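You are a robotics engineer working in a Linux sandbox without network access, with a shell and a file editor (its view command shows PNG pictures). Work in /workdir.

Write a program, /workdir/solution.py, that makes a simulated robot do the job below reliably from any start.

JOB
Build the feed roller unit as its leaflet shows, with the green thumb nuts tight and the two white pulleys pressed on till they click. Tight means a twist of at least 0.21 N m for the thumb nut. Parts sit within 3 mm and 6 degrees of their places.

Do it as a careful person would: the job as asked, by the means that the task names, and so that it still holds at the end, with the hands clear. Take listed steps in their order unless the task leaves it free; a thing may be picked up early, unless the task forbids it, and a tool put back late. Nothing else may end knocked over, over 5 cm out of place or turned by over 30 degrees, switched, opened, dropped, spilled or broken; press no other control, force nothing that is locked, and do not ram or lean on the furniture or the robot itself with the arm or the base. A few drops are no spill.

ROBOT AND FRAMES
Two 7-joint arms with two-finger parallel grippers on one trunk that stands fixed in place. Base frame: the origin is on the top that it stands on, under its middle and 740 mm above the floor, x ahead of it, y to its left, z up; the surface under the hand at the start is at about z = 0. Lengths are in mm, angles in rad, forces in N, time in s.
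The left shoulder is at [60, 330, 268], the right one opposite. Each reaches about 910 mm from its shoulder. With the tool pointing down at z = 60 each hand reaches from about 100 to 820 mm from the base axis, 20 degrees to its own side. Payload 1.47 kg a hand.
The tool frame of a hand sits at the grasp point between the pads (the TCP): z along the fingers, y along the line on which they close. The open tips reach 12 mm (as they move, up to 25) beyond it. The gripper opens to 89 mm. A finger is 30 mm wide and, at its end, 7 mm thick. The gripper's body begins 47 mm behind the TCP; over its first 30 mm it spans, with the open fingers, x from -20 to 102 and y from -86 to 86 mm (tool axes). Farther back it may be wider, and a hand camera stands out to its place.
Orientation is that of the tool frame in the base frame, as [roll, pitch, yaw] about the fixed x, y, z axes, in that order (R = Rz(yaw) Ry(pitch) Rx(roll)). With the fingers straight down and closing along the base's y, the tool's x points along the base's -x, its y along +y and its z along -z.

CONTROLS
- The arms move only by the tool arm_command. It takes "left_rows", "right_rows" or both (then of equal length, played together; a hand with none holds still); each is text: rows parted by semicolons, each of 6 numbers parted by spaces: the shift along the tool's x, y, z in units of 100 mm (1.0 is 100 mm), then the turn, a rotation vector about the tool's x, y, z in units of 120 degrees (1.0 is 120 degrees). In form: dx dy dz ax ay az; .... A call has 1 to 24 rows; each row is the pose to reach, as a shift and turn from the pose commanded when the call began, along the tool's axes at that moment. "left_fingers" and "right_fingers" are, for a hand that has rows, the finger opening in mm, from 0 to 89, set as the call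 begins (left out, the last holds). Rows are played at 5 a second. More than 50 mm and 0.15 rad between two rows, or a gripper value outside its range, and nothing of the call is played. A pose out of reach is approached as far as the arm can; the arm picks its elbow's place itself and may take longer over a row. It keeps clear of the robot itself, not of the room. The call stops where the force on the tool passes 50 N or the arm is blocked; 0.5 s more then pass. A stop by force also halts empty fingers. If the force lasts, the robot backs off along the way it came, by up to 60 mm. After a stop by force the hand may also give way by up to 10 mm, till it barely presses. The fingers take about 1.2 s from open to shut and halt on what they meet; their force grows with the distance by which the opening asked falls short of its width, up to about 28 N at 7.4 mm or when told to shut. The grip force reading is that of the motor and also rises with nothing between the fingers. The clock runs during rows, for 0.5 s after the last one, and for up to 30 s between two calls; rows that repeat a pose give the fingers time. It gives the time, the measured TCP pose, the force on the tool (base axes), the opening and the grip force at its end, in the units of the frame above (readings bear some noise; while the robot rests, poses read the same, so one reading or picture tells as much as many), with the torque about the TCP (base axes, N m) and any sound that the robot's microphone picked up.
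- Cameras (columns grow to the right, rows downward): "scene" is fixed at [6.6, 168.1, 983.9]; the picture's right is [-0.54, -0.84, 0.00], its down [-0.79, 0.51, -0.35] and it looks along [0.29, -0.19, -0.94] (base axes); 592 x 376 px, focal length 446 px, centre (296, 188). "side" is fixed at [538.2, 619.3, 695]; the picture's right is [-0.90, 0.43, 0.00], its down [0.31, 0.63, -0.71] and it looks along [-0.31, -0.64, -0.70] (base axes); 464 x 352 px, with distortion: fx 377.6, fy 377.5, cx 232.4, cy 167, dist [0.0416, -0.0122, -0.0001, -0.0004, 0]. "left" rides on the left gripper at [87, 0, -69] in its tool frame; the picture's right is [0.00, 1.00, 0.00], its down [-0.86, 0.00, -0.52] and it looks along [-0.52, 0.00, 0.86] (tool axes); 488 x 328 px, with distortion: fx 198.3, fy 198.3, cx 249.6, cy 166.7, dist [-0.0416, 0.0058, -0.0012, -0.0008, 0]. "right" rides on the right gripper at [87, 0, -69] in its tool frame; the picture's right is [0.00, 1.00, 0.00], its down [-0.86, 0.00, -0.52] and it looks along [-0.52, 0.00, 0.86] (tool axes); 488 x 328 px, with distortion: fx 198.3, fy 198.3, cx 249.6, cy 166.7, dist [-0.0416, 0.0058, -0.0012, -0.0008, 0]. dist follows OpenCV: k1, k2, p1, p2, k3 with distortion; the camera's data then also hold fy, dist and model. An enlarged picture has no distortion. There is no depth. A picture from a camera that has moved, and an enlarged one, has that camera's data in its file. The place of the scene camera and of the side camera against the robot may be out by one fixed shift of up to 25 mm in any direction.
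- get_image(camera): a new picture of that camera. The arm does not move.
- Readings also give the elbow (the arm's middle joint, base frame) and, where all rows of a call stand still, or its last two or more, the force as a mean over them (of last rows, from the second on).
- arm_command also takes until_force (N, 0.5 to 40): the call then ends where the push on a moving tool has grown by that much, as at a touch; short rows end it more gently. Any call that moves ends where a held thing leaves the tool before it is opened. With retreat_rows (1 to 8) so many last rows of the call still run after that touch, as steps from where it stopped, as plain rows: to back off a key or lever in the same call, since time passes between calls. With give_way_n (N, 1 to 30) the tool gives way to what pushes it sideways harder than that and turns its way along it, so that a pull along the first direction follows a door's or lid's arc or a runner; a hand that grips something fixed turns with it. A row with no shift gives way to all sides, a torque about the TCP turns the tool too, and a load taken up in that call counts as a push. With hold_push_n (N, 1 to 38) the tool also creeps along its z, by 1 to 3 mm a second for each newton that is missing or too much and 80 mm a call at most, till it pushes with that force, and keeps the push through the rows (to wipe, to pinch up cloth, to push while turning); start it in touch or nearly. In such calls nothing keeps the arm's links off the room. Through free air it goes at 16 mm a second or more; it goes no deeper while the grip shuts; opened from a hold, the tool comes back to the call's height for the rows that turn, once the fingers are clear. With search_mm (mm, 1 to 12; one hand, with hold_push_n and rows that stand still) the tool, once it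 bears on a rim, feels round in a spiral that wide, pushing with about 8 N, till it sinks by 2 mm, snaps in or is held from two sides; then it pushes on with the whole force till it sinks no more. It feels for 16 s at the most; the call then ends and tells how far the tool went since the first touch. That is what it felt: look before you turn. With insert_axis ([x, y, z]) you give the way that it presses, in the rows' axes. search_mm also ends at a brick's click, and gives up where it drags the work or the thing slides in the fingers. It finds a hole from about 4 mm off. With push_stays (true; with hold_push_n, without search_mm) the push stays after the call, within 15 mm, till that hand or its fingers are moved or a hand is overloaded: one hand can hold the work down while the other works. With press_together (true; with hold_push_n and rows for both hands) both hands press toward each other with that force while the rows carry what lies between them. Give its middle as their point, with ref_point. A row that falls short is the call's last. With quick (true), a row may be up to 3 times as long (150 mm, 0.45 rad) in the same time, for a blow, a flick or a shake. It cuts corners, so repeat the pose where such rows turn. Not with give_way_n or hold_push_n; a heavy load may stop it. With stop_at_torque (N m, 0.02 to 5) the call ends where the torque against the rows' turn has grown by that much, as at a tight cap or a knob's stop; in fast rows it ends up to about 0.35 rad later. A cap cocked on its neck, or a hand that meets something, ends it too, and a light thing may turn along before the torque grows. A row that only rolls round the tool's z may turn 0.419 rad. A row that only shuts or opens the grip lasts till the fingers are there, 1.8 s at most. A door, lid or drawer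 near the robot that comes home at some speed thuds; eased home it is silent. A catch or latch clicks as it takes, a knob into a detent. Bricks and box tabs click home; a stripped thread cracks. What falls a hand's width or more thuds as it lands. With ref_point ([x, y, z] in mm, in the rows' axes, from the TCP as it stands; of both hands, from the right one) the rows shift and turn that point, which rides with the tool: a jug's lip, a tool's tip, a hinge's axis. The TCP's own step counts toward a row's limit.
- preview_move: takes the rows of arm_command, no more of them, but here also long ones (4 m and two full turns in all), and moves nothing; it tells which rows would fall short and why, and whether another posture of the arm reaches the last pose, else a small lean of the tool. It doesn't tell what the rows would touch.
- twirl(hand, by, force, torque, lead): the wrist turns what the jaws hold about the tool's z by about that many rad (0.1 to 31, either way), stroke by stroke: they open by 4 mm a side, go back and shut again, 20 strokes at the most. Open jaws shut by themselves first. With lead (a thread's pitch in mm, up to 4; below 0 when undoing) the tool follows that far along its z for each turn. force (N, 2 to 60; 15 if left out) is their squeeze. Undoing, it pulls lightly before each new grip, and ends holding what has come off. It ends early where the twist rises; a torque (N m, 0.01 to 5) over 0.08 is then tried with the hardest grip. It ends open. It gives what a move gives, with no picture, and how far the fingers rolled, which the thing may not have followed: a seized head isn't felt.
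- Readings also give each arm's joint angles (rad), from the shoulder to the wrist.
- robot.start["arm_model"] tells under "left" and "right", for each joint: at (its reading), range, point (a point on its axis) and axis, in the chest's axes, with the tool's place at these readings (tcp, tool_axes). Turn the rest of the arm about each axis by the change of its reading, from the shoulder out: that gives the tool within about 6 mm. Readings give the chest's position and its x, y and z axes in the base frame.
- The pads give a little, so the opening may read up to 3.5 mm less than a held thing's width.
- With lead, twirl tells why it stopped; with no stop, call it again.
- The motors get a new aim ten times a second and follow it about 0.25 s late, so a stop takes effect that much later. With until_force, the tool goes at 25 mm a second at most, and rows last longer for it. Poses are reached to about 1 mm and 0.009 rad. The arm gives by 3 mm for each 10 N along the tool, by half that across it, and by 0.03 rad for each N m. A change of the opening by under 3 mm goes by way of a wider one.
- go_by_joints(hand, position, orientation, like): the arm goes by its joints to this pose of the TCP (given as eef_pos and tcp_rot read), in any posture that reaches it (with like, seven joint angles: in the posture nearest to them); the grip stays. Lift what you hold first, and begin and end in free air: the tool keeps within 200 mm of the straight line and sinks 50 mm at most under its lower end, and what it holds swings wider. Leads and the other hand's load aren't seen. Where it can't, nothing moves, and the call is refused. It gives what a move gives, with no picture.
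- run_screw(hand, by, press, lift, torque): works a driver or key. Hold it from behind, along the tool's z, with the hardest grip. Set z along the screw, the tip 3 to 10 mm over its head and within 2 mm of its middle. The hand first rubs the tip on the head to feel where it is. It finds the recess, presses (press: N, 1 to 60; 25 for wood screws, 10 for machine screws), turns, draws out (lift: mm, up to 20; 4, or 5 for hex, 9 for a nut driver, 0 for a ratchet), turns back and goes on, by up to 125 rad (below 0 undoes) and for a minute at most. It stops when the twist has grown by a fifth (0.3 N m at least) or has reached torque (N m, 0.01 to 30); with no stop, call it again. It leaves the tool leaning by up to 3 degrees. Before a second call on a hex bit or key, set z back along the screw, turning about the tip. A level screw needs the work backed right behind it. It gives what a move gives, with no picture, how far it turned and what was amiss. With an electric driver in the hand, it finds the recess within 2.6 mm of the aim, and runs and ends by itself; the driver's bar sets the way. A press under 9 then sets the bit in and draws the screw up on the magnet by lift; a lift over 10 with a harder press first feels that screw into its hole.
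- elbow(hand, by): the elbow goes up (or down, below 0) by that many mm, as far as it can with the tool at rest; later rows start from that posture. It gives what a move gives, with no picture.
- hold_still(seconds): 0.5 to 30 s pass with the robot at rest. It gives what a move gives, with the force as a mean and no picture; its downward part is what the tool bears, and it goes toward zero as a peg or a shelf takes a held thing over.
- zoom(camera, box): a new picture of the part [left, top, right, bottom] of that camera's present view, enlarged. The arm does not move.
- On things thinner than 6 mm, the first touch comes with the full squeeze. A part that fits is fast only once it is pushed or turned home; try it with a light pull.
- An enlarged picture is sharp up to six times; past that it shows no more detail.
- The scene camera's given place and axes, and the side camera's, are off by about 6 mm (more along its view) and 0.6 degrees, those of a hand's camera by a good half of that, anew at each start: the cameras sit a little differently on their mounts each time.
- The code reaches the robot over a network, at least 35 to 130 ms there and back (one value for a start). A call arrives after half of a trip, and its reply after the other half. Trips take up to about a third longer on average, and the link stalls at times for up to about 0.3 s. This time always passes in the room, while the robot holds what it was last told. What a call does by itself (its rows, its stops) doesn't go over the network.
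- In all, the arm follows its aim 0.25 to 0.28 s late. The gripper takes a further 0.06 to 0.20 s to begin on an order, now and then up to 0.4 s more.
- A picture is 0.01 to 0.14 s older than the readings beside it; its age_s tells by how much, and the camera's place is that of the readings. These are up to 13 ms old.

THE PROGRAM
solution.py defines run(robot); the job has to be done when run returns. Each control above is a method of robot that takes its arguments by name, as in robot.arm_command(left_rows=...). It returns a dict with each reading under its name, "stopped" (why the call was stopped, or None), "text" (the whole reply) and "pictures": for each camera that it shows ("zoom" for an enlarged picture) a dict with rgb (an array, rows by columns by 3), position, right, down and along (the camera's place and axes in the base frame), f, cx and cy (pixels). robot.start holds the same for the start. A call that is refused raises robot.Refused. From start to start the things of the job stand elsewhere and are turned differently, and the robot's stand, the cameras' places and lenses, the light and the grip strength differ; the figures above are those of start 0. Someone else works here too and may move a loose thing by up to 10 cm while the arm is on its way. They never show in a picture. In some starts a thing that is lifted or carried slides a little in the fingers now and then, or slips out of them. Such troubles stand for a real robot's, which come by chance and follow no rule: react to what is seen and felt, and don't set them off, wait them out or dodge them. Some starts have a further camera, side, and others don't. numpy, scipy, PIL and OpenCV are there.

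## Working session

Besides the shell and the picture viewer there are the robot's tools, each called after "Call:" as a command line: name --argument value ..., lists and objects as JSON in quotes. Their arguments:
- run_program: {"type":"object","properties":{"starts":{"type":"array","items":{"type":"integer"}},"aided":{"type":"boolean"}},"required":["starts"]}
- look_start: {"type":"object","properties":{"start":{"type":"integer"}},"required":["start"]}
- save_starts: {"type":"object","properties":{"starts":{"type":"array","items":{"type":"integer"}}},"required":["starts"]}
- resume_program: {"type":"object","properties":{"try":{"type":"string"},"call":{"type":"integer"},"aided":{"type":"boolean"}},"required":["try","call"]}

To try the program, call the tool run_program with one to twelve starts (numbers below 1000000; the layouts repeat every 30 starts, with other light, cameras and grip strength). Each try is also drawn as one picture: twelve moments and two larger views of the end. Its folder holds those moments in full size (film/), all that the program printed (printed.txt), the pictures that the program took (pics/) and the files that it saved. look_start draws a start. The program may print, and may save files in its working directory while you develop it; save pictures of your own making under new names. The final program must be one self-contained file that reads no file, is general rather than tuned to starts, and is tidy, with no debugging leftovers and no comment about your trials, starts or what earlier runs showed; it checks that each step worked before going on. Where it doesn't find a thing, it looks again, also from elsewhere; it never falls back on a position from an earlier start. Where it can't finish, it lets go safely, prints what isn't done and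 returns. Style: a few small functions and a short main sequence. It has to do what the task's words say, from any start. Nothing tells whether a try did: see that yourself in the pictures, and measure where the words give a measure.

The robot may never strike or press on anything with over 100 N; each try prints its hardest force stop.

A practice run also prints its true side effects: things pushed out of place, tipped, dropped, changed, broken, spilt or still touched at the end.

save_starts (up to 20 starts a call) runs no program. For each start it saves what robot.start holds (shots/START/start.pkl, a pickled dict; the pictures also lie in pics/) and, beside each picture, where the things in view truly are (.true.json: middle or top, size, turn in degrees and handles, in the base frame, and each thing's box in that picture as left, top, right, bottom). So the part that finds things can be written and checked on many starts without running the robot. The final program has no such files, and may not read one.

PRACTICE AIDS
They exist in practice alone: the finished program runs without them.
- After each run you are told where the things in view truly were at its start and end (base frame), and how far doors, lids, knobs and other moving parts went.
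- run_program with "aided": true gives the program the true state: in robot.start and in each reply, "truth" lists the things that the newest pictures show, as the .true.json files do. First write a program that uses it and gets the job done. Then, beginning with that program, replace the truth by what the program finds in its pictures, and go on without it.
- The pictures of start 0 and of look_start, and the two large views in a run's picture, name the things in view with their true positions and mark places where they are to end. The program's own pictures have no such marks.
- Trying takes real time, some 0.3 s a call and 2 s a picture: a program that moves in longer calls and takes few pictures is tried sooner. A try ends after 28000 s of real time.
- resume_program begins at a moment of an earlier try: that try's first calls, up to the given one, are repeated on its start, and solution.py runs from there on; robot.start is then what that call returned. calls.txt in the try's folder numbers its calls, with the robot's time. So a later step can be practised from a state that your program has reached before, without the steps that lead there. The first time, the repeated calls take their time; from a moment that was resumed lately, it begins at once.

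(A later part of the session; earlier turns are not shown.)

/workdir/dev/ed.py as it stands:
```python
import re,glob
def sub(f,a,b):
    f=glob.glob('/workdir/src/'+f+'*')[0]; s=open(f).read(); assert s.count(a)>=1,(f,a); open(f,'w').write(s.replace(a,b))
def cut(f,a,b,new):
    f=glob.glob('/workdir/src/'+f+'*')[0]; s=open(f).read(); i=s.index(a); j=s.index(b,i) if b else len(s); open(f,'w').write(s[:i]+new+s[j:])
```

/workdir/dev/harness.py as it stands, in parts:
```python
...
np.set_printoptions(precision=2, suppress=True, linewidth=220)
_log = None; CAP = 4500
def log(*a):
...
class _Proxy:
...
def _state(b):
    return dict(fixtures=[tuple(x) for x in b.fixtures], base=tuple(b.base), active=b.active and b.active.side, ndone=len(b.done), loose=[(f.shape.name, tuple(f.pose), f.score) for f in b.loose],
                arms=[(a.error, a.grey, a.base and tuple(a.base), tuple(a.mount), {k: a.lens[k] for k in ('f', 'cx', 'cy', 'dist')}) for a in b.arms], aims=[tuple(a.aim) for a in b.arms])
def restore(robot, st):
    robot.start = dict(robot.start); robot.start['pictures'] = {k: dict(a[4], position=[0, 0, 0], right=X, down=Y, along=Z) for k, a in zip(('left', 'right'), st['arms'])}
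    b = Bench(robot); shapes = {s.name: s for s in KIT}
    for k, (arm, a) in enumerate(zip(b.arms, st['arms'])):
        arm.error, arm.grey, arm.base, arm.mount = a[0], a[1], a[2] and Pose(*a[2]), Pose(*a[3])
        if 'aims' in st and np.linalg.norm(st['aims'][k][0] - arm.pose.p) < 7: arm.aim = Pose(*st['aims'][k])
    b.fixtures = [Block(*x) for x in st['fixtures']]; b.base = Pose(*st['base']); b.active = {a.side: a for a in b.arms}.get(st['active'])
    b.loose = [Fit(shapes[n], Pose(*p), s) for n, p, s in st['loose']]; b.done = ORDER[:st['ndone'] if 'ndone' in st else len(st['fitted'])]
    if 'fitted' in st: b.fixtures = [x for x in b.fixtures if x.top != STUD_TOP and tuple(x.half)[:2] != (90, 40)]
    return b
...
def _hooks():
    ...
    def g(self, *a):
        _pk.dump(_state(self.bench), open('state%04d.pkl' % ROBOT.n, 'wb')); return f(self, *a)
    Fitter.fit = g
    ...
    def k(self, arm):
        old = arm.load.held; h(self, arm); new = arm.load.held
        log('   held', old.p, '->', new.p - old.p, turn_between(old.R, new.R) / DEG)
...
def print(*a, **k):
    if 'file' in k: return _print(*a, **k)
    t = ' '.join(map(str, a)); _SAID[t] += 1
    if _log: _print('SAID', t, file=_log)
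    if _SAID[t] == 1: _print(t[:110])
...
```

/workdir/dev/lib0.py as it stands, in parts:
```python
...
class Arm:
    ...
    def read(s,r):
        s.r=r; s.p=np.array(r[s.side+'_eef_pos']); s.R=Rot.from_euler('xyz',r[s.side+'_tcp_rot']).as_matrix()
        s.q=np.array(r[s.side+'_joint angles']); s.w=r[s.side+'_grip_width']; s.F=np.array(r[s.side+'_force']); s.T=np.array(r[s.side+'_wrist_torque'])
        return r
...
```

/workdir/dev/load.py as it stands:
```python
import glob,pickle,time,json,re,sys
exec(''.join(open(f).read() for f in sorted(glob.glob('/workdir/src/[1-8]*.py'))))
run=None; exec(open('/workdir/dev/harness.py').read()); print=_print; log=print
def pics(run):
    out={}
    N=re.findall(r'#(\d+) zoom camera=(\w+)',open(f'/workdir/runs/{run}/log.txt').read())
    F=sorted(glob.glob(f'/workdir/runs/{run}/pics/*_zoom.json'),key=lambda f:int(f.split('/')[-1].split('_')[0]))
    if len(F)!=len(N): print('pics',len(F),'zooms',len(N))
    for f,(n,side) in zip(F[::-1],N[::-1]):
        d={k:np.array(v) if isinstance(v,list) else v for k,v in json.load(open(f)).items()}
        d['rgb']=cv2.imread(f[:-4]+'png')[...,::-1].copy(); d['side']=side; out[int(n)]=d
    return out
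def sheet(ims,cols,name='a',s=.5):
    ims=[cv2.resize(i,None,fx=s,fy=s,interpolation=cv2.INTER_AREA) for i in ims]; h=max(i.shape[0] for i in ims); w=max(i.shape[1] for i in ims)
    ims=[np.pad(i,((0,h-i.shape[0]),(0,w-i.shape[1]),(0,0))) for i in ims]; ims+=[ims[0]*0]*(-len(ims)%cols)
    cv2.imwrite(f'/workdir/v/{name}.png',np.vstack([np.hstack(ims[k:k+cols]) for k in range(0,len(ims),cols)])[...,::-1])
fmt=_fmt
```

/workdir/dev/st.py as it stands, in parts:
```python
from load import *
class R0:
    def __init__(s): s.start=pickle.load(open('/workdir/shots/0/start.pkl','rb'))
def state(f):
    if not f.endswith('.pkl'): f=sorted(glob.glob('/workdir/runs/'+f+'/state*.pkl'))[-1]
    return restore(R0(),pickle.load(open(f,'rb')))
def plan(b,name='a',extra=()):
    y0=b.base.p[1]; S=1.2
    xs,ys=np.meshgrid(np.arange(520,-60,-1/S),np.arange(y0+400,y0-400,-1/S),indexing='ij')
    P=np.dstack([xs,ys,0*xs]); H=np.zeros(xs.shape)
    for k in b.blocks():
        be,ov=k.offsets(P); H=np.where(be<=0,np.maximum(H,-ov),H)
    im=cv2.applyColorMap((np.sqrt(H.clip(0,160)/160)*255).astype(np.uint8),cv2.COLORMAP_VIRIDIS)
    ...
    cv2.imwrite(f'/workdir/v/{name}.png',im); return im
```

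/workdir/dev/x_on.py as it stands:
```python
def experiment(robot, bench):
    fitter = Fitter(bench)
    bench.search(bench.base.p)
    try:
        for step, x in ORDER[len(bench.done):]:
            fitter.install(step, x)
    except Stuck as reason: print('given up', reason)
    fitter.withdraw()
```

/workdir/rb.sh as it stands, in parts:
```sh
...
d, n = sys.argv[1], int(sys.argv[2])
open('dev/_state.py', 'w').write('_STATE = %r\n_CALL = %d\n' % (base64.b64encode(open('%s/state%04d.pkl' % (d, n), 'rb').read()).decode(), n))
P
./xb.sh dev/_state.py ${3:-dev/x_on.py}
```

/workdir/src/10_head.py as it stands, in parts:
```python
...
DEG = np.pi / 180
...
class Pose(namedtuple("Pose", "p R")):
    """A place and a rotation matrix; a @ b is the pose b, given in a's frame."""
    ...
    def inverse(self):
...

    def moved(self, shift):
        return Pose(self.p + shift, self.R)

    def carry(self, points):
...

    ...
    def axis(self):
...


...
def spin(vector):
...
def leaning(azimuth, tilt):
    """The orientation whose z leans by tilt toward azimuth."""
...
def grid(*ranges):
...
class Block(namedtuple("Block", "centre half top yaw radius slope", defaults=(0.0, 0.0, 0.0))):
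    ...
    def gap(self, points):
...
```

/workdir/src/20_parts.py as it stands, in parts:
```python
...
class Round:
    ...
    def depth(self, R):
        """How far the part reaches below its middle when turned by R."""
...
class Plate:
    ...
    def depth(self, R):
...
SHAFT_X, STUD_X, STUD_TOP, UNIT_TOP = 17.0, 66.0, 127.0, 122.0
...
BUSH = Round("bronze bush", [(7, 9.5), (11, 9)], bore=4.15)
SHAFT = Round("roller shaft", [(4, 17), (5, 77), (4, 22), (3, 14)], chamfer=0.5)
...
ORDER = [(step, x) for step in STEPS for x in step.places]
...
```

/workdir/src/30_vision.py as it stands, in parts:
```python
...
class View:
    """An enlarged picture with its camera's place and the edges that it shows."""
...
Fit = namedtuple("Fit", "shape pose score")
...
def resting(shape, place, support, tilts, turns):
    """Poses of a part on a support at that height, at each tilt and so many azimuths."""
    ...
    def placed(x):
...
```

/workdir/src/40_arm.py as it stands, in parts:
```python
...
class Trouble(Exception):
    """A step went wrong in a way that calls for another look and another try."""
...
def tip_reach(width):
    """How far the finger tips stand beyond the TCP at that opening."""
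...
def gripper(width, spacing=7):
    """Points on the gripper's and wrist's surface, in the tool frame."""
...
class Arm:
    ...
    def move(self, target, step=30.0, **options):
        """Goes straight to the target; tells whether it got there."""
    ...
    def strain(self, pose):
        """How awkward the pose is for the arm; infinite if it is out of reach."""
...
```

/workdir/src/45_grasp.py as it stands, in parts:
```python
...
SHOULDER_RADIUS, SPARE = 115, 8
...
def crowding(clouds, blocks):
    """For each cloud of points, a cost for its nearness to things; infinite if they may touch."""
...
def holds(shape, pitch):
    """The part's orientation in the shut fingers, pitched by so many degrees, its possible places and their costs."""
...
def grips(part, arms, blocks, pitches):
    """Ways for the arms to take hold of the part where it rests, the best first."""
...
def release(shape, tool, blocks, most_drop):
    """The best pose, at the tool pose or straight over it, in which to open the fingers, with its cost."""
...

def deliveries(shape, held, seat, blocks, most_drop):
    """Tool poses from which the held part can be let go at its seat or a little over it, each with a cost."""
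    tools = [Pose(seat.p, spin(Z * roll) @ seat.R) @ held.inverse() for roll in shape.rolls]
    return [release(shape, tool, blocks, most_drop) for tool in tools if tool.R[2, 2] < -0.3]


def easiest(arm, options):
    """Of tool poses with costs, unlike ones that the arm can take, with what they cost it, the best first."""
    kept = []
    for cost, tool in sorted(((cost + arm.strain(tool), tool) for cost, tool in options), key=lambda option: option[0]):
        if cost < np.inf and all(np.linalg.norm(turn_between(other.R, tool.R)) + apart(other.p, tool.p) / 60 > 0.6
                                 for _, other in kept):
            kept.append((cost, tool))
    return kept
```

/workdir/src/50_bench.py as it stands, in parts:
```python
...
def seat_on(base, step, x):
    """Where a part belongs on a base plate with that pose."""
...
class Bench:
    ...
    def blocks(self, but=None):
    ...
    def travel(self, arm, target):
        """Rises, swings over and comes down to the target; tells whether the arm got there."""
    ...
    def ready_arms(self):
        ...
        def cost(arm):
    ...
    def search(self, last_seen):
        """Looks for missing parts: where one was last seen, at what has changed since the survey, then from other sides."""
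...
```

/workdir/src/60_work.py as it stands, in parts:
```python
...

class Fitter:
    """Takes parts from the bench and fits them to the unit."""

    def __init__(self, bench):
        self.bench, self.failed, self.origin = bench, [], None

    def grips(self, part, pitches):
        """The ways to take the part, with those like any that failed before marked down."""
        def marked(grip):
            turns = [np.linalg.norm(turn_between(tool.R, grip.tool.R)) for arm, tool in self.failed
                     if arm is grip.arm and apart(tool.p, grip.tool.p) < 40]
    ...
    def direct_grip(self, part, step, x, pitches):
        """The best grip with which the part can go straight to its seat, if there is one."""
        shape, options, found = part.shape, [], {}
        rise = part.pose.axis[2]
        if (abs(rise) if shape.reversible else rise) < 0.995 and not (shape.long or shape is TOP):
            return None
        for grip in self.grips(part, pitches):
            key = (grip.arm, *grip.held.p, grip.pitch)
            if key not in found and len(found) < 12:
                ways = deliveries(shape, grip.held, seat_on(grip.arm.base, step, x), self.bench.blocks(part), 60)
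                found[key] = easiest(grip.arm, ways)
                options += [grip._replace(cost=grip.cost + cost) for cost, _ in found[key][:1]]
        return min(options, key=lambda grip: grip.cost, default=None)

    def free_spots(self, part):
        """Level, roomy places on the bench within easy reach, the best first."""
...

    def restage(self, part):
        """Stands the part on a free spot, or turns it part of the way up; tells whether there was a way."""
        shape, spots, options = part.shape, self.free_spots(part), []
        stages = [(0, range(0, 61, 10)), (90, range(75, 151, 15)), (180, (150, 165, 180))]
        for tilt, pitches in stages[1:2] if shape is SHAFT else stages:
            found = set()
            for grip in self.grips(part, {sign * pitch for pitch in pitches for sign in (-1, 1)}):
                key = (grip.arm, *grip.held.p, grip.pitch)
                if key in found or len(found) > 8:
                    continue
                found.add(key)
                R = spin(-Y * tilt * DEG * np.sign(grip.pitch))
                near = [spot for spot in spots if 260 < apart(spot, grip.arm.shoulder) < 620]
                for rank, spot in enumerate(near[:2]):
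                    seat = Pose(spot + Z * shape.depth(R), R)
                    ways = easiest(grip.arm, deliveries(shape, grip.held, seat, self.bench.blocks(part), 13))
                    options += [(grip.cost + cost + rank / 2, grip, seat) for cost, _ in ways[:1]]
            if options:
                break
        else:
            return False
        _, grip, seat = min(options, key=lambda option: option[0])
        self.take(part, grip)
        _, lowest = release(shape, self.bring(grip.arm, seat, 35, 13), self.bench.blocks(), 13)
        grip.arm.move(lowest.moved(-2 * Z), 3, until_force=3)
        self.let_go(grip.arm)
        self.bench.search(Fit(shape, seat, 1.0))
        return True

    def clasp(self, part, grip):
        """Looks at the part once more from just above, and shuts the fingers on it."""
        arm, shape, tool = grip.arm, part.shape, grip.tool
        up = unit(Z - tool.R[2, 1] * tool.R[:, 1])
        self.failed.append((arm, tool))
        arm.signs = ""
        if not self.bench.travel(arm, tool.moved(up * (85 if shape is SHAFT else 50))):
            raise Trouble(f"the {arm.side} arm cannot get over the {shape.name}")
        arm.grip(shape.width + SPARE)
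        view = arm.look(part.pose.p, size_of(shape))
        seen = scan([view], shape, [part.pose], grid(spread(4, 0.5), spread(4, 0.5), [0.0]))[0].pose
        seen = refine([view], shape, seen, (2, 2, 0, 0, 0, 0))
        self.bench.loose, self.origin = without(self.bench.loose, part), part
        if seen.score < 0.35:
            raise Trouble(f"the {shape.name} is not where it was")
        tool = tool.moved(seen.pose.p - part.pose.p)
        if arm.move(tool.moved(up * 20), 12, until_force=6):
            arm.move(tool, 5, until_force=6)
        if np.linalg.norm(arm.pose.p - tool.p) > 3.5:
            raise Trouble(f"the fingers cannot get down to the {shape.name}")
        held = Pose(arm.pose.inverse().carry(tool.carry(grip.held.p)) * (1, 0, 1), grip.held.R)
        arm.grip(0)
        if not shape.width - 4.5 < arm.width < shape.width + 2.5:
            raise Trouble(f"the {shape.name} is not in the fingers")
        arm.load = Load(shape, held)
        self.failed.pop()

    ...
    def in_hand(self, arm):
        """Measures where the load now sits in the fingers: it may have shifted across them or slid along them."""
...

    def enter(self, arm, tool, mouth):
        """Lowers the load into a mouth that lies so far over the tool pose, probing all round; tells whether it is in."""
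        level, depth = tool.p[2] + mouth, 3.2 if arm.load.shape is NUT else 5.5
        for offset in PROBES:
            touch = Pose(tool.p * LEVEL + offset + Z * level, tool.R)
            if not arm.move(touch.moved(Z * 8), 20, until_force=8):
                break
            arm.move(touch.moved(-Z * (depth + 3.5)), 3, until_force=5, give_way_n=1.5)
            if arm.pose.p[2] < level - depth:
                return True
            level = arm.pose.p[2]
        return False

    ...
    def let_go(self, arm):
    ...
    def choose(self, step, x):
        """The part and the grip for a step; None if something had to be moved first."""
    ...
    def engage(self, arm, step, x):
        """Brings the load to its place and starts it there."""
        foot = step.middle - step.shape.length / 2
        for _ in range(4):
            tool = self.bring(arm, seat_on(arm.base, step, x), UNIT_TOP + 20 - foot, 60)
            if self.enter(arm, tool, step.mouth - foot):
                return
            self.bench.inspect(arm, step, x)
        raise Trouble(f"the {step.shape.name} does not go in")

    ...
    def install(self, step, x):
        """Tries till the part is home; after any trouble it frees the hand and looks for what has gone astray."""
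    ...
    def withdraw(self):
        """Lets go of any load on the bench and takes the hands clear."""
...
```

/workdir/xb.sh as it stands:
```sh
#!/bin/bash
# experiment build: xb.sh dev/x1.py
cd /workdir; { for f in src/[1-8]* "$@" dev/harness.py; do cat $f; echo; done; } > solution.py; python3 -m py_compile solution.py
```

View /workdir/start0/pics/000_scene.png

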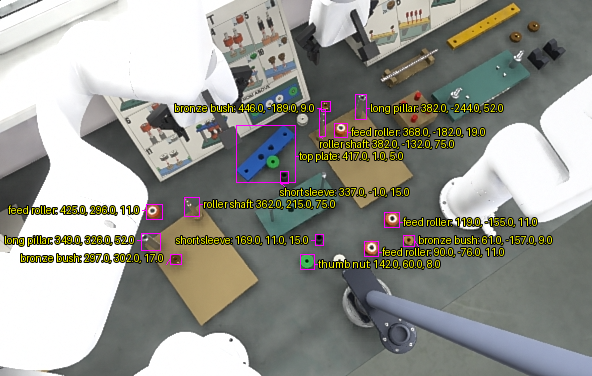

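```bash
cd /workdir && python3 - <<'P'
s=open('dev/harness.py').read()
s=s.replace("""    if 'fitted' in st: b.fixtures""","""    b.tiles = [View(dict(rgb=cv2.imdecode(np.frombuffer(j, np.uint8), 1), f=f, cx=c[0] + .5, cy=c[1] + .5, position=e, right=A[:, 0], down=A[:, 1], along=A[:, 2]), 500, np.zeros(6), g) for j, f, c, e, A, g in st.get('tiles', ())]
    if 'fitted' in st: b.fixtures""")
s=s.replace("""        _pk.dump(_state(self.bench), open('state%04d.pkl' % ROBOT.n, 'wb')); return f(self, *a)""","""        if not self.bench.done: _pk.dump([(cv2.imencode('.jpg', v.rgb, [1, 92])[1].tobytes(), v.f, v.centre, v.eye, v.axes, v.grey) for v in self.bench.tiles], open('tiles.pkl', 'wb'))
        _pk.dump(_state(self.bench), open('state%04d.pkl' % ROBOT.n, 'wb')); return f(self, *a)""")
open('dev/harness.py','w').write(s)
open('dev/x_on.py','w').write('''def experiment(robot, bench):
    fitter = Fitter(bench)
    bench.search(None)
    try:
        for step, x in ORDER[len(bench.done):]:
            fitter.install(step, x)
    except Stuck as reason: print('given up', reason)
    fitter.withdraw()
''')
open('rb.sh','w').write('''#!/bin/bash
# resume build: rb.sh runs/017_start2 CALL [experiment.py]   (default experiment: carry on with the job)
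cd /workdir; python3 - "$1" "$2" <<'P'
import sys, base64, pickle, os
d, n = sys.argv[1], int(sys.argv[2])
st = pickle.load(open('%s/state%04d.pkl' % (d, n), 'rb'))
if os.path.exists(d + '/tiles.pkl'): st['tiles'] = pickle.load(open(d + '/tiles.pkl', 'rb'))
open('dev/_state.py', 'w').write('_STATE = %r\\n_CALL = %d\\n' % (base64.b64encode(pickle.dumps(st)).decode(), n))
P
./xb.sh dev/_state.py ${3:-dev/x_on.py}
''')
open('dev/t_plan.py','w').write('''from st import *
class Stop(Exception): pass
def dry(b, step, x):
    f=Fitter(b)
    def take(part,grip): print('   TAKE',fmt(part),fmt(grip))
    def bring(arm,seat,*a): print('   TO',fmt(seat)); raise Stop
    f.take=take; f.bring=bring
    t=time.time()
    try:
        c=f.choose(step,x); print('   direct',fmt(list(c)))
    except Stop: pass
    except (Trouble,Stuck) as e: print('   !!',e)
    print('   %.1fs'%(time.time()-t))
for run in sys.argv[1:]:
    b=state(run); print(run,len(b.done),[fmt(p) for p in b.loose if abs(p.pose.axis[2])<.995 or p.pose.axis[2]<0 and not p.shape.reversible])
    for p in list(b.loose):
        if abs(p.pose.axis[2])<.995 or p.pose.axis[2]<0 and not p.shape.reversible:
            keep=b.loose; step,x=[(s,x) for s,x in ORDER[len(b.done):] if s.shape is p.shape][0]
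            b.loose=[q for q in keep if q is p or q.shape is not p.shape]
            print(' ',fmt(p)); dry(b,step,x); b.loose=keep
''')
P
cd dev && python3 t_plan.py 020_start13 020_start3 020_start9 020_start8 018_start0 020_start1 020_start5 020_start25 2>&1 | cut -c1-220
```

```text
  File "<stdin>", line 16
    open('rb.sh','w').write('''#!/bin/bash
                            ^
SyntaxError: unterminated triple-quoted string literal (detected at line 23)
bash: )
open(dev/t_plan.py,w).write(from: No such file or directory
bash: syntax error near unexpected token `('
bash: `class Stop(Exception): pass'
```

```bash
cd /workdir && python3 - <<'EOF'
s=open('dev/harness.py').read()
s=s.replace("""    if 'fitted' in st: b.fixtures""","""    b.tiles = [View(dict(rgb=cv2.imdecode(np.frombuffer(j, np.uint8), 1), f=f, cx=c[0] + .5, cy=c[1] + .5, position=e, right=A[:, 0], down=A[:, 1], along=A[:, 2]), 500, np.zeros(6), g) for j, f, c, e, A, g in st.get('tiles', ())]
    if 'fitted' in st: b.fixtures""")
s=s.replace("""        _pk.dump(_state(self.bench), open('state%04d.pkl' % ROBOT.n, 'wb')); return f(self, *a)""","""        if not self.bench.done: _pk.dump([(cv2.imencode('.jpg', v.rgb, [1, 92])[1].tobytes(), v.f, v.centre, v.eye, v.axes, v.grey) for v in self.bench.tiles], open('tiles.pkl', 'wb'))
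        _pk.dump(_state(self.bench), open('state%04d.pkl' % ROBOT.n, 'wb')); return f(self, *a)""")
open('dev/harness.py','w').write(s)
EOF
cat > dev/x_on.py <<'EOF'
def experiment(robot, bench):
    fitter = Fitter(bench)
    bench.search(None)
    try:
        for step, x in ORDER[len(bench.done):]:
            fitter.install(step, x)
    except Stuck as reason: print('given up', reason)
    fitter.withdraw()
EOF
cat > rb.sh <<'EOF'
#!/bin/bash
# resume build: rb.sh runs/017_start2 CALL [experiment.py]   (default experiment: carry on with the job)
cd /workdir; python3 - "$1" "$2" <<'P'
import sys, base64, pickle, os
d, n = sys.argv[1], int(sys.argv[2])
st = pickle.load(open('%s/state%04d.pkl' % (d, n), 'rb'))
if os.path.exists(d + '/tiles.pkl'): st['tiles'] = pickle.load(open(d + '/tiles.pkl', 'rb'))
open('dev/_state.py', 'w').write('_STATE = %r\n_CALL = %d\n' % (base64.b64encode(pickle.dumps(st)).decode(), n))
P
./xb.sh dev/_state.py ${3:-dev/x_on.py}
EOF
cat > dev/t_plan.py <<'EOF'
from st import *
class Stop(Exception): pass
def dry(b, step, x):
    f=Fitter(b)
    def take(part,grip): print('   TAKE',fmt(part),fmt(grip))
    def bring(arm,seat,*a): print('   TO',fmt(seat)); raise Stop
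    f.take=take; f.bring=bring
    t=time.time()
    try:
        c=f.choose(step,x); print('   direct',fmt(list(c)))
    except Stop: pass
    except (Trouble,Stuck) as e: print('   !!',e)
    print('   %.1fs'%(time.time()-t))
if __name__=='__main__':
  for run in sys.argv[1:]:
    b=state(run); print(run,len(b.done))
    for p in list(b.loose):
        if abs(p.pose.axis[2])<.995 or p.pose.axis[2]<0 and not p.shape.reversible:
            keep=b.loose; step,x=[(s,x) for s,x in ORDER[len(b.done):] if s.shape is p.shape][0]
            b.loose=[q for q in keep if q is p or q.shape is not p.shape]
            print(' ',fmt(p)); dry(b,step,x); b.loose=keep
EOF
cd dev && python3 t_plan.py 020_start13 020_start3 020_start9 020_start8 018_start0 020_start1 020_start5 020_start25 2>&1 | cut -c1-220
```

```text
020_start13 16
  bush [400.4 529.6  10.1] t89/23 s0.63
   TAKE bush [400.4 529.6  10.1] t89/23 s0.63 grip 1.9 left pitch -90 tool [404.3 531.3  32.4] tilt 1 yaw 23 held [-4.8  0.  22.2]
   TO [400.  529.7  11. ] ax[57.3  0.   0. ]
   2.7s
020_start3 16
  bush [341.5  69.2  10.1] t88/-179 s0.60
   TAKE bush [341.5  69.2  10.1] t88/-179 s0.60 grip 1.9 left pitch 90 tool [337.4  69.1  32.5] tilt 2 yaw 1 held [ 4.8  0.  22.2]
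   TO [340.  70.  11.] ax[-57.3   0.    0. ]
   3.5s
020_start9 16
  bush [359.7  59.6  10. ] t89/36 s0.60
   TAKE bush [359.7  59.6  10. ] t89/36 s0.60 grip 1.9 left pitch -90 tool [363.3  62.2  32.3] tilt 1 yaw 36 held [-4.8  0.  22.2]
   TO [360.   60.3  11. ] ax[57.3  0.   0. ]
   5.4s
020_start8 16
  bush [372.4  55.6   9. ] t180/145 s0.89
   TAKE bush [372.4  55.6   9. ] t180/145 s0.89 grip 6.4 right pitch 120 tool [376.5  43.1  28. ] tilt 60 yaw 108 held [-9.9  0.  20.9]
   TO [380.   49.8  11. ] ax[-57.3   0.    0. ]
   4.7s
018_start0 11
  nut [385.7   1.1   9.8] t14/-163 s0.72
   TAKE nut [385.7   1.1   9.8] t14/-163 s0.72 grip 3.1 right pitch 10 tool [383.4  -2.5  35.4] tilt 9 yaw -25 held [ 0.5  0.  25.9]
   TO [140.   91.1   8. ] ax[ 0.   0.  57.3]
   4.0s
  pillar [ 276.1 -134.3   16.1] t91/145 s0.73
   direct [pillar [ 276.1 -134.3   16.1] t91/145 s0.73 | grip 5.1 right pitch -60 tool [ 309.6 -157.6   40.6] tilt 29 yaw -35 held [-23.7   0.   41.3]]
   3.5s
020_start1 8
020_start5 3
020_start25 9
```

```bash
cd /workdir/dev && cat > t_x.py <<'EOF'
from st import *
b=state('020_start3'); f=Fitter(b)
part=[p for p in b.loose if p.shape is BUSH and abs(p.pose.axis[2])<.5][0]; shape=BUSH
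spots=f.free_spots(part); print(np.array(spots[:6]))
for pitch in (-60,-50,-40,-30,30,40,50,60):
    G=f.grips(part,[pitch]); print(pitch,len(G),fmt(G[0]) if G else '')
    if G:
        g=G[0]
        for spot in spots[:3]:
            seat=Pose(spot+Z*shape.depth(np.eye(3)),np.eye(3))
            D=deliveries(shape,g.held,seat,b.blocks(part),13)
            print('    ',spot,'fin',sum(np.isfinite(c) for c,_ in D),'reach',sum(np.isfinite(g.arm.strain(t)) for c,t in D),'both',len(easiest(g.arm,D)), 'lowest',D[0][1].carry(gripper(30))[:,2].min().round(1), D[0][1].p)
EOF
python3 t_x.py
```

```text
[[ 340.     69.97    0.  ]
 [ 340.    149.97    0.  ]
 [ 420.   -150.03    0.  ]
 [ 180.    -90.03    8.  ]
 [ 440.    409.97    0.  ]
 [ 320.   -110.03    8.  ]]
-60 0 
-50 0 
-40 0 
-30 0 
30 0 
40 0 
50 0 
60 0 
```

```bash
cd /workdir/dev && cat > t_x.py <<'EOF'
from st import *
b=state('020_start3'); f=Fitter(b)
part=[p for p in b.loose if p.shape is BUSH and abs(p.pose.axis[2])<.5][0]; shape=BUSH; blocks=b.blocks(part)
hand=gripper(shape.width + SPARE)
tips = grid([-15, -5, 5, 15], np.outer([-1, 1], (shape.width + SPARE) / 2 + np.array([0, 7])).ravel(), [tip_reach(shape.width)])
for pitch in (-60,60,75):
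  held, places, costs = holds(shape, pitch); print(pitch,len(places))
  for roll in shape.rolls:
    R = part.pose.R @ spin(Z * roll) @ held.T
    if R[2, 2] > -0.4 or abs(R[2, 1]) > 0.2: continue
    c = costs + crowding(part.pose.p + (tips - places[:, None]) @ R.T, blocks); place=places[c.argmin()]
    tool = Pose(part.pose.p - R @ place, R)
    print('  ',round(roll/DEG),R[2].round(2),np.isfinite(c).sum(),c.min().round(2),place,tool.carry(hand)[:,2].min().round(1),crowding(placed(hand,[tool]),blocks),[a.strain(tool) for a in b.arms], [(k.centre[:2],k.top,k.gap(tool.carry(hand)).min().round(1)) for k in blocks if k.gap(tool.carry(hand)).min()<2])
EOF
python3 t_x.py | cut -c1-250
```

```text
-60 326
   0 [-0.47  0.   -0.88] 36 5.16 [-2.11  0.   25.62] 2.6 [inf] [np.float64(0.07032170314782782), 0.0] [(array([211.13,  92.97]), np.float64(46.78275547082589), np.float64(-4.5)), (array([211.13,  92.97]), np.float64(76.78275547082589), np.float64(0.3
60 326
   180 [ 0.47 -0.   -0.88] 36 5.16 [ 2.11  0.   25.62] 2.6 [inf] [0.0, 0.0] [(array([211.13,  92.97]), np.float64(98.78275547082589), np.float64(1.0)), (array([211.22, 109.97]), np.float64(113.78275547082589), np.float64(0.0)), (array([210.88,  43.97
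75 326
   180 [ 0.23 -0.   -0.97] 67 2.31 [ 0.59  0.   23.47] 5.1 [0.47] [0.0, 0.0] []
```

```bash
cd /workdir && PYTHONPATH=dev python3 - <<'EOF'
from ed import *
cut('45','def deliveries(','def easiest(','''def alike(shape, seat):
    """The poses, turned about the vertical, in which the part fills the same seat."""
    return [Pose(seat.p, spin(Z * roll) @ seat.R) for roll in shape.rolls]


def deliveries(shape, held, seats, blocks, most_drop):
    """Tool poses from which the held part can be let go at one of the seats or a little over it, each with a cost."""
    tools = [seat @ held.inverse() for seat in seats]
    return [release(shape, tool, blocks, most_drop) for tool in tools if tool.R[2, 2] < -0.3]


''')
sub('60','''ways = deliveries(shape, grip.held, seat_on(grip.arm.base, step, x), self.bench.blocks(part), 60)
                found[key] = easiest(grip.arm, ways)''','''seats = alike(shape, seat_on(grip.arm.base, step, x))
                found[key] = easiest(grip.arm, deliveries(shape, grip.held, seats, self.bench.blocks(part), 60))''')
cut('60','    def restage(','    def clasp(','''    def berths(self, part, tilt):
        """Poses at that tilt on the free spots, each with a cost that includes taking the part up again."""
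        shape, berths = part.shape, []
        for rank, spot in enumerate(self.free_spots(part)[:5]):
            for k, seat in enumerate(resting(shape, spot, spot[2], [tilt + 1e-6], 18)):
                if k == 0 or tilt == 90:
                    onward = grips(Fit(shape, seat, 1.0), self.bench.ready_arms(), self.bench.blocks(part),
                                   {tilt / 1.5, -tilt / 1.5})
                berths += [(rank / 2 + grip.cost, seat) for grip in onward[:1]]
        return berths

    def restagings(self, part, tilt, pitches):
        """Ways to put the part down at that tilt: the cost, the grip and the part's new pose."""
        kinds, options, blocks = {}, [], self.bench.blocks(part)
        for grip in self.grips(part, {sign * pitch for pitch in pitches for sign in (-1, 1)}):
            kinds.setdefault((grip.arm, *grip.held.p, grip.pitch), grip)
        for (onward, berth), grip in product(self.berths(part, tilt) if kinds else (), list(kinds.values())[:9]):
            seat = berth @ Pose(0 * X, spin(Z * np.pi * (grip.pitch > 0)))
            if grip.arm.strain(seat @ grip.held.inverse()) < np.inf:
                ways = easiest(grip.arm, deliveries(part.shape, grip.held, [seat], blocks, 13))
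                options += [(grip.cost + cost + onward, grip, seat) for cost, _ in ways]
        return options

    def restage(self, part):
        """Stands the part on a free spot, or brings it a stage nearer to that; tells whether there was a way."""
        for tilt, pitches in STAGES[1:2] if part.shape is SHAFT else STAGES:
            options = self.restagings(part, tilt, pitches)
            if options:
                _, grip, seat = min(options, key=lambda option: option[0])
                self.take(part, grip)
                _, lowest = release(part.shape, self.bring(grip.arm, [seat], 35, 13), self.bench.blocks(), 13)
                grip.arm.move(lowest.moved(-2 * Z), 3, until_force=3)
                self.let_go(grip.arm)
                self.bench.search(Fit(part.shape, seat, 1.0))
                return True
        return False

''')
cut('60','    def bring(','    def enter(','''    def bring(self, arm, seats, over, most_drop):
        """Carries the load to so far over one of the like seats; gives the tool pose that seats it."""
        (shape, held), place = arm.load, seats[0].p
        for _, tool in easiest(arm, deliveries(shape, held, seats, self.bench.blocks(), most_drop))[:5]:
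            if self.bench.travel(arm, tool.moved(Z * (place[2] + over - (tool @ held).p[2]))):
                self.in_hand(arm)
                return Pose(place, (tool @ held).R) @ arm.load.held.inverse()
        raise Trouble(f"the {arm.side} arm cannot bring the {shape.name} to its place")

''')
sub('60','self.bring(arm, seat_on(arm.base, step, x), UNIT_TOP','self.bring(arm, alike(step.shape, seat_on(arm.base, step, x)), UNIT_TOP')
sub('60','''

class Fitter:''','''
# A part is stood up by stages: the tilt at which it is put down, and the pitches of the grips that get it there.
STAGES = [(0, range(0, 61, 10)), (90, range(75, 151, 15)), (180, (150, 165, 180))]


class Fitter:''')
sub('60','''            for k, seat in enumerate(resting(shape, spot, spot[2], [tilt + 1e-6], 18)):
                if k == 0 or tilt == 90:
''','''            for azimuth in np.arange(0, 360, 20) * DEG:
                R = leaning(azimuth, tilt * DEG)
                seat = Pose(spot + Z * shape.depth(R), R)
                if azimuth == 0 or tilt == 90:
''')
EOF
sed -i 's/def bring(arm,seat,\*a): print(.   TO.,fmt(seat))/def bring(arm,seat,*a): print("   TO",fmt(seat[0]))/' dev/t_plan.py
cd dev && python3 t_plan.py 020_start13 020_start3 020_start9 020_start8 018_start0 2>&1 | cut -c1-220
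```

```text
020_start13 16
  bush [400.4 529.6  10.1] t89/23 s0.63
   TAKE bush [400.4 529.6  10.1] t89/23 s0.63 grip 1.9 left pitch -90 tool [404.3 531.3  32.4] tilt 1 yaw 23 held [-4.8  0.  22.2]
   TO [400.  529.7  11. ] ax[ 9.9 56.4  0. ]
   6.9s
020_start3 16
  bush [341.5  69.2  10.1] t88/-179 s0.60
   TAKE bush [341.5  69.2  10.1] t88/-179 s0.60 grip 1.9 left pitch 90 tool [337.4  69.1  32.5] tilt 2 yaw 1 held [ 4.8  0.  22.2]
   TO [340.  70.  11.] ax[ 9.9 56.4  0. ]
   7.3s
020_start9 16
  bush [359.7  59.6  10. ] t89/36 s0.60
   TAKE bush [359.7  59.6  10. ] t89/36 s0.60 grip 9.4 left pitch 50 tool [372.9  69.3  30.6] tilt 39 yaw -144 held [-0.4  0.  26.3]
   TO [200.  -39.7  17.2] ax[ 0.   0.  57.3]
   3.6s
020_start8 16
  bush [372.4  55.6   9. ] t180/145 s0.89
   TAKE bush [372.4  55.6   9. ] t180/145 s0.89 grip 6.4 right pitch 120 tool [376.5  43.1  28. ] tilt 60 yaw 108 held [-9.9  0.  20.9]
   TO [380.   49.8  11. ] ax[ -9.9 -56.4   0. ]
   8.4s
018_start0 11
  nut [385.7   1.1   9.8] t14/-163 s0.72
   TAKE nut [385.7   1.1   9.8] t14/-163 s0.72 grip 3.1 right pitch 10 tool [383.4  -2.5  35.4] tilt 9 yaw -25 held [ 0.5  0.  25.9]
   TO [140.   91.1   8. ] ax[ 0.   0.  57.3]
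   5.1s
  pillar [ 276.1 -134.3   16.1] t91/145 s0.73
   direct [pillar [ 276.1 -134.3   16.1] t91/145 s0.73 | grip 5.1 right pitch -60 tool [ 309.6 -157.6   40.6] tilt 29 yaw -35 held [-23.7   0.   41.3]]
   5.1s
```

```bash
cd /workdir && for d in runs/020_* runs/018_* runs/017_*; do echo $d $(tail -1 $d/printed.txt) zooms $(grep -c ' zoom ' $d/log.txt); done; du -sh runs; df -h /workdir | tail -1; ./xb.sh
```

```text
runs/020_start0 done 19 calls 821 clock 1790.3 real 2393 cpu 246 zooms 228
runs/020_start1 done 8 calls 1274 clock 2957.8 real 3904 cpu 1004 zooms 416
runs/020_start11 done 3 calls 749 clock 2379.3 real 4500 cpu 1715 zooms 254
runs/020_start13 done 16 calls 961 clock 2126.3 real 2987 cpu 471 zooms 235
runs/020_start21 done 19 calls 971 clock 2200.1 real 3185 cpu 474 zooms 279
runs/020_start25 done 9 calls 795 clock 1702.5 real 2566 cpu 552 zooms 257
runs/020_start3 done 16 calls 1027 clock 2446.3 real 3638 cpu 705 zooms 259
runs/020_start5 done 3 calls 669 clock 2171.8 real 4505 cpu 1830 zooms 217
runs/020_start8 done 16 calls 1049 clock 2191.9 real 2755 cpu 324 zooms 256
runs/020_start9 done 16 calls 1113 clock 2477.2 real 3413 cpu 542 zooms 282
runs/018_start0 calls 486 clock 917.6 real 892 cpu 228 zooms 150
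runs/018_start2 calls 1704 clock 4753.4 real 4854 cpu 1655 zooms 650
runs/018_start22 calls 740 clock 1538.9 real 1416 cpu 138 zooms 204
runs/018_start24 calls 732 clock 1529.8 real 1517 cpu 293 zooms 206
runs/018_start3 calls 698 clock 1604.5 real 1717 cpu 415 zooms 200
runs/018_start9 calls 654 clock 1162.8 real 1041 cpu 199 zooms 183
runs/017_start0 calls 669 clock 1502.5 real 1545 zooms 178
runs/017_start2 calls 554 clock 1351.7 real 1277 zooms 129
1.5G	runs
/dev/vda        252G  3.0G   79G   4% /
```

```bash
cd /workdir && sed -i 's/CAP = 4500/CAP = 4000/' dev/harness.py && ./xb.sh
```

```text
(no output)
```

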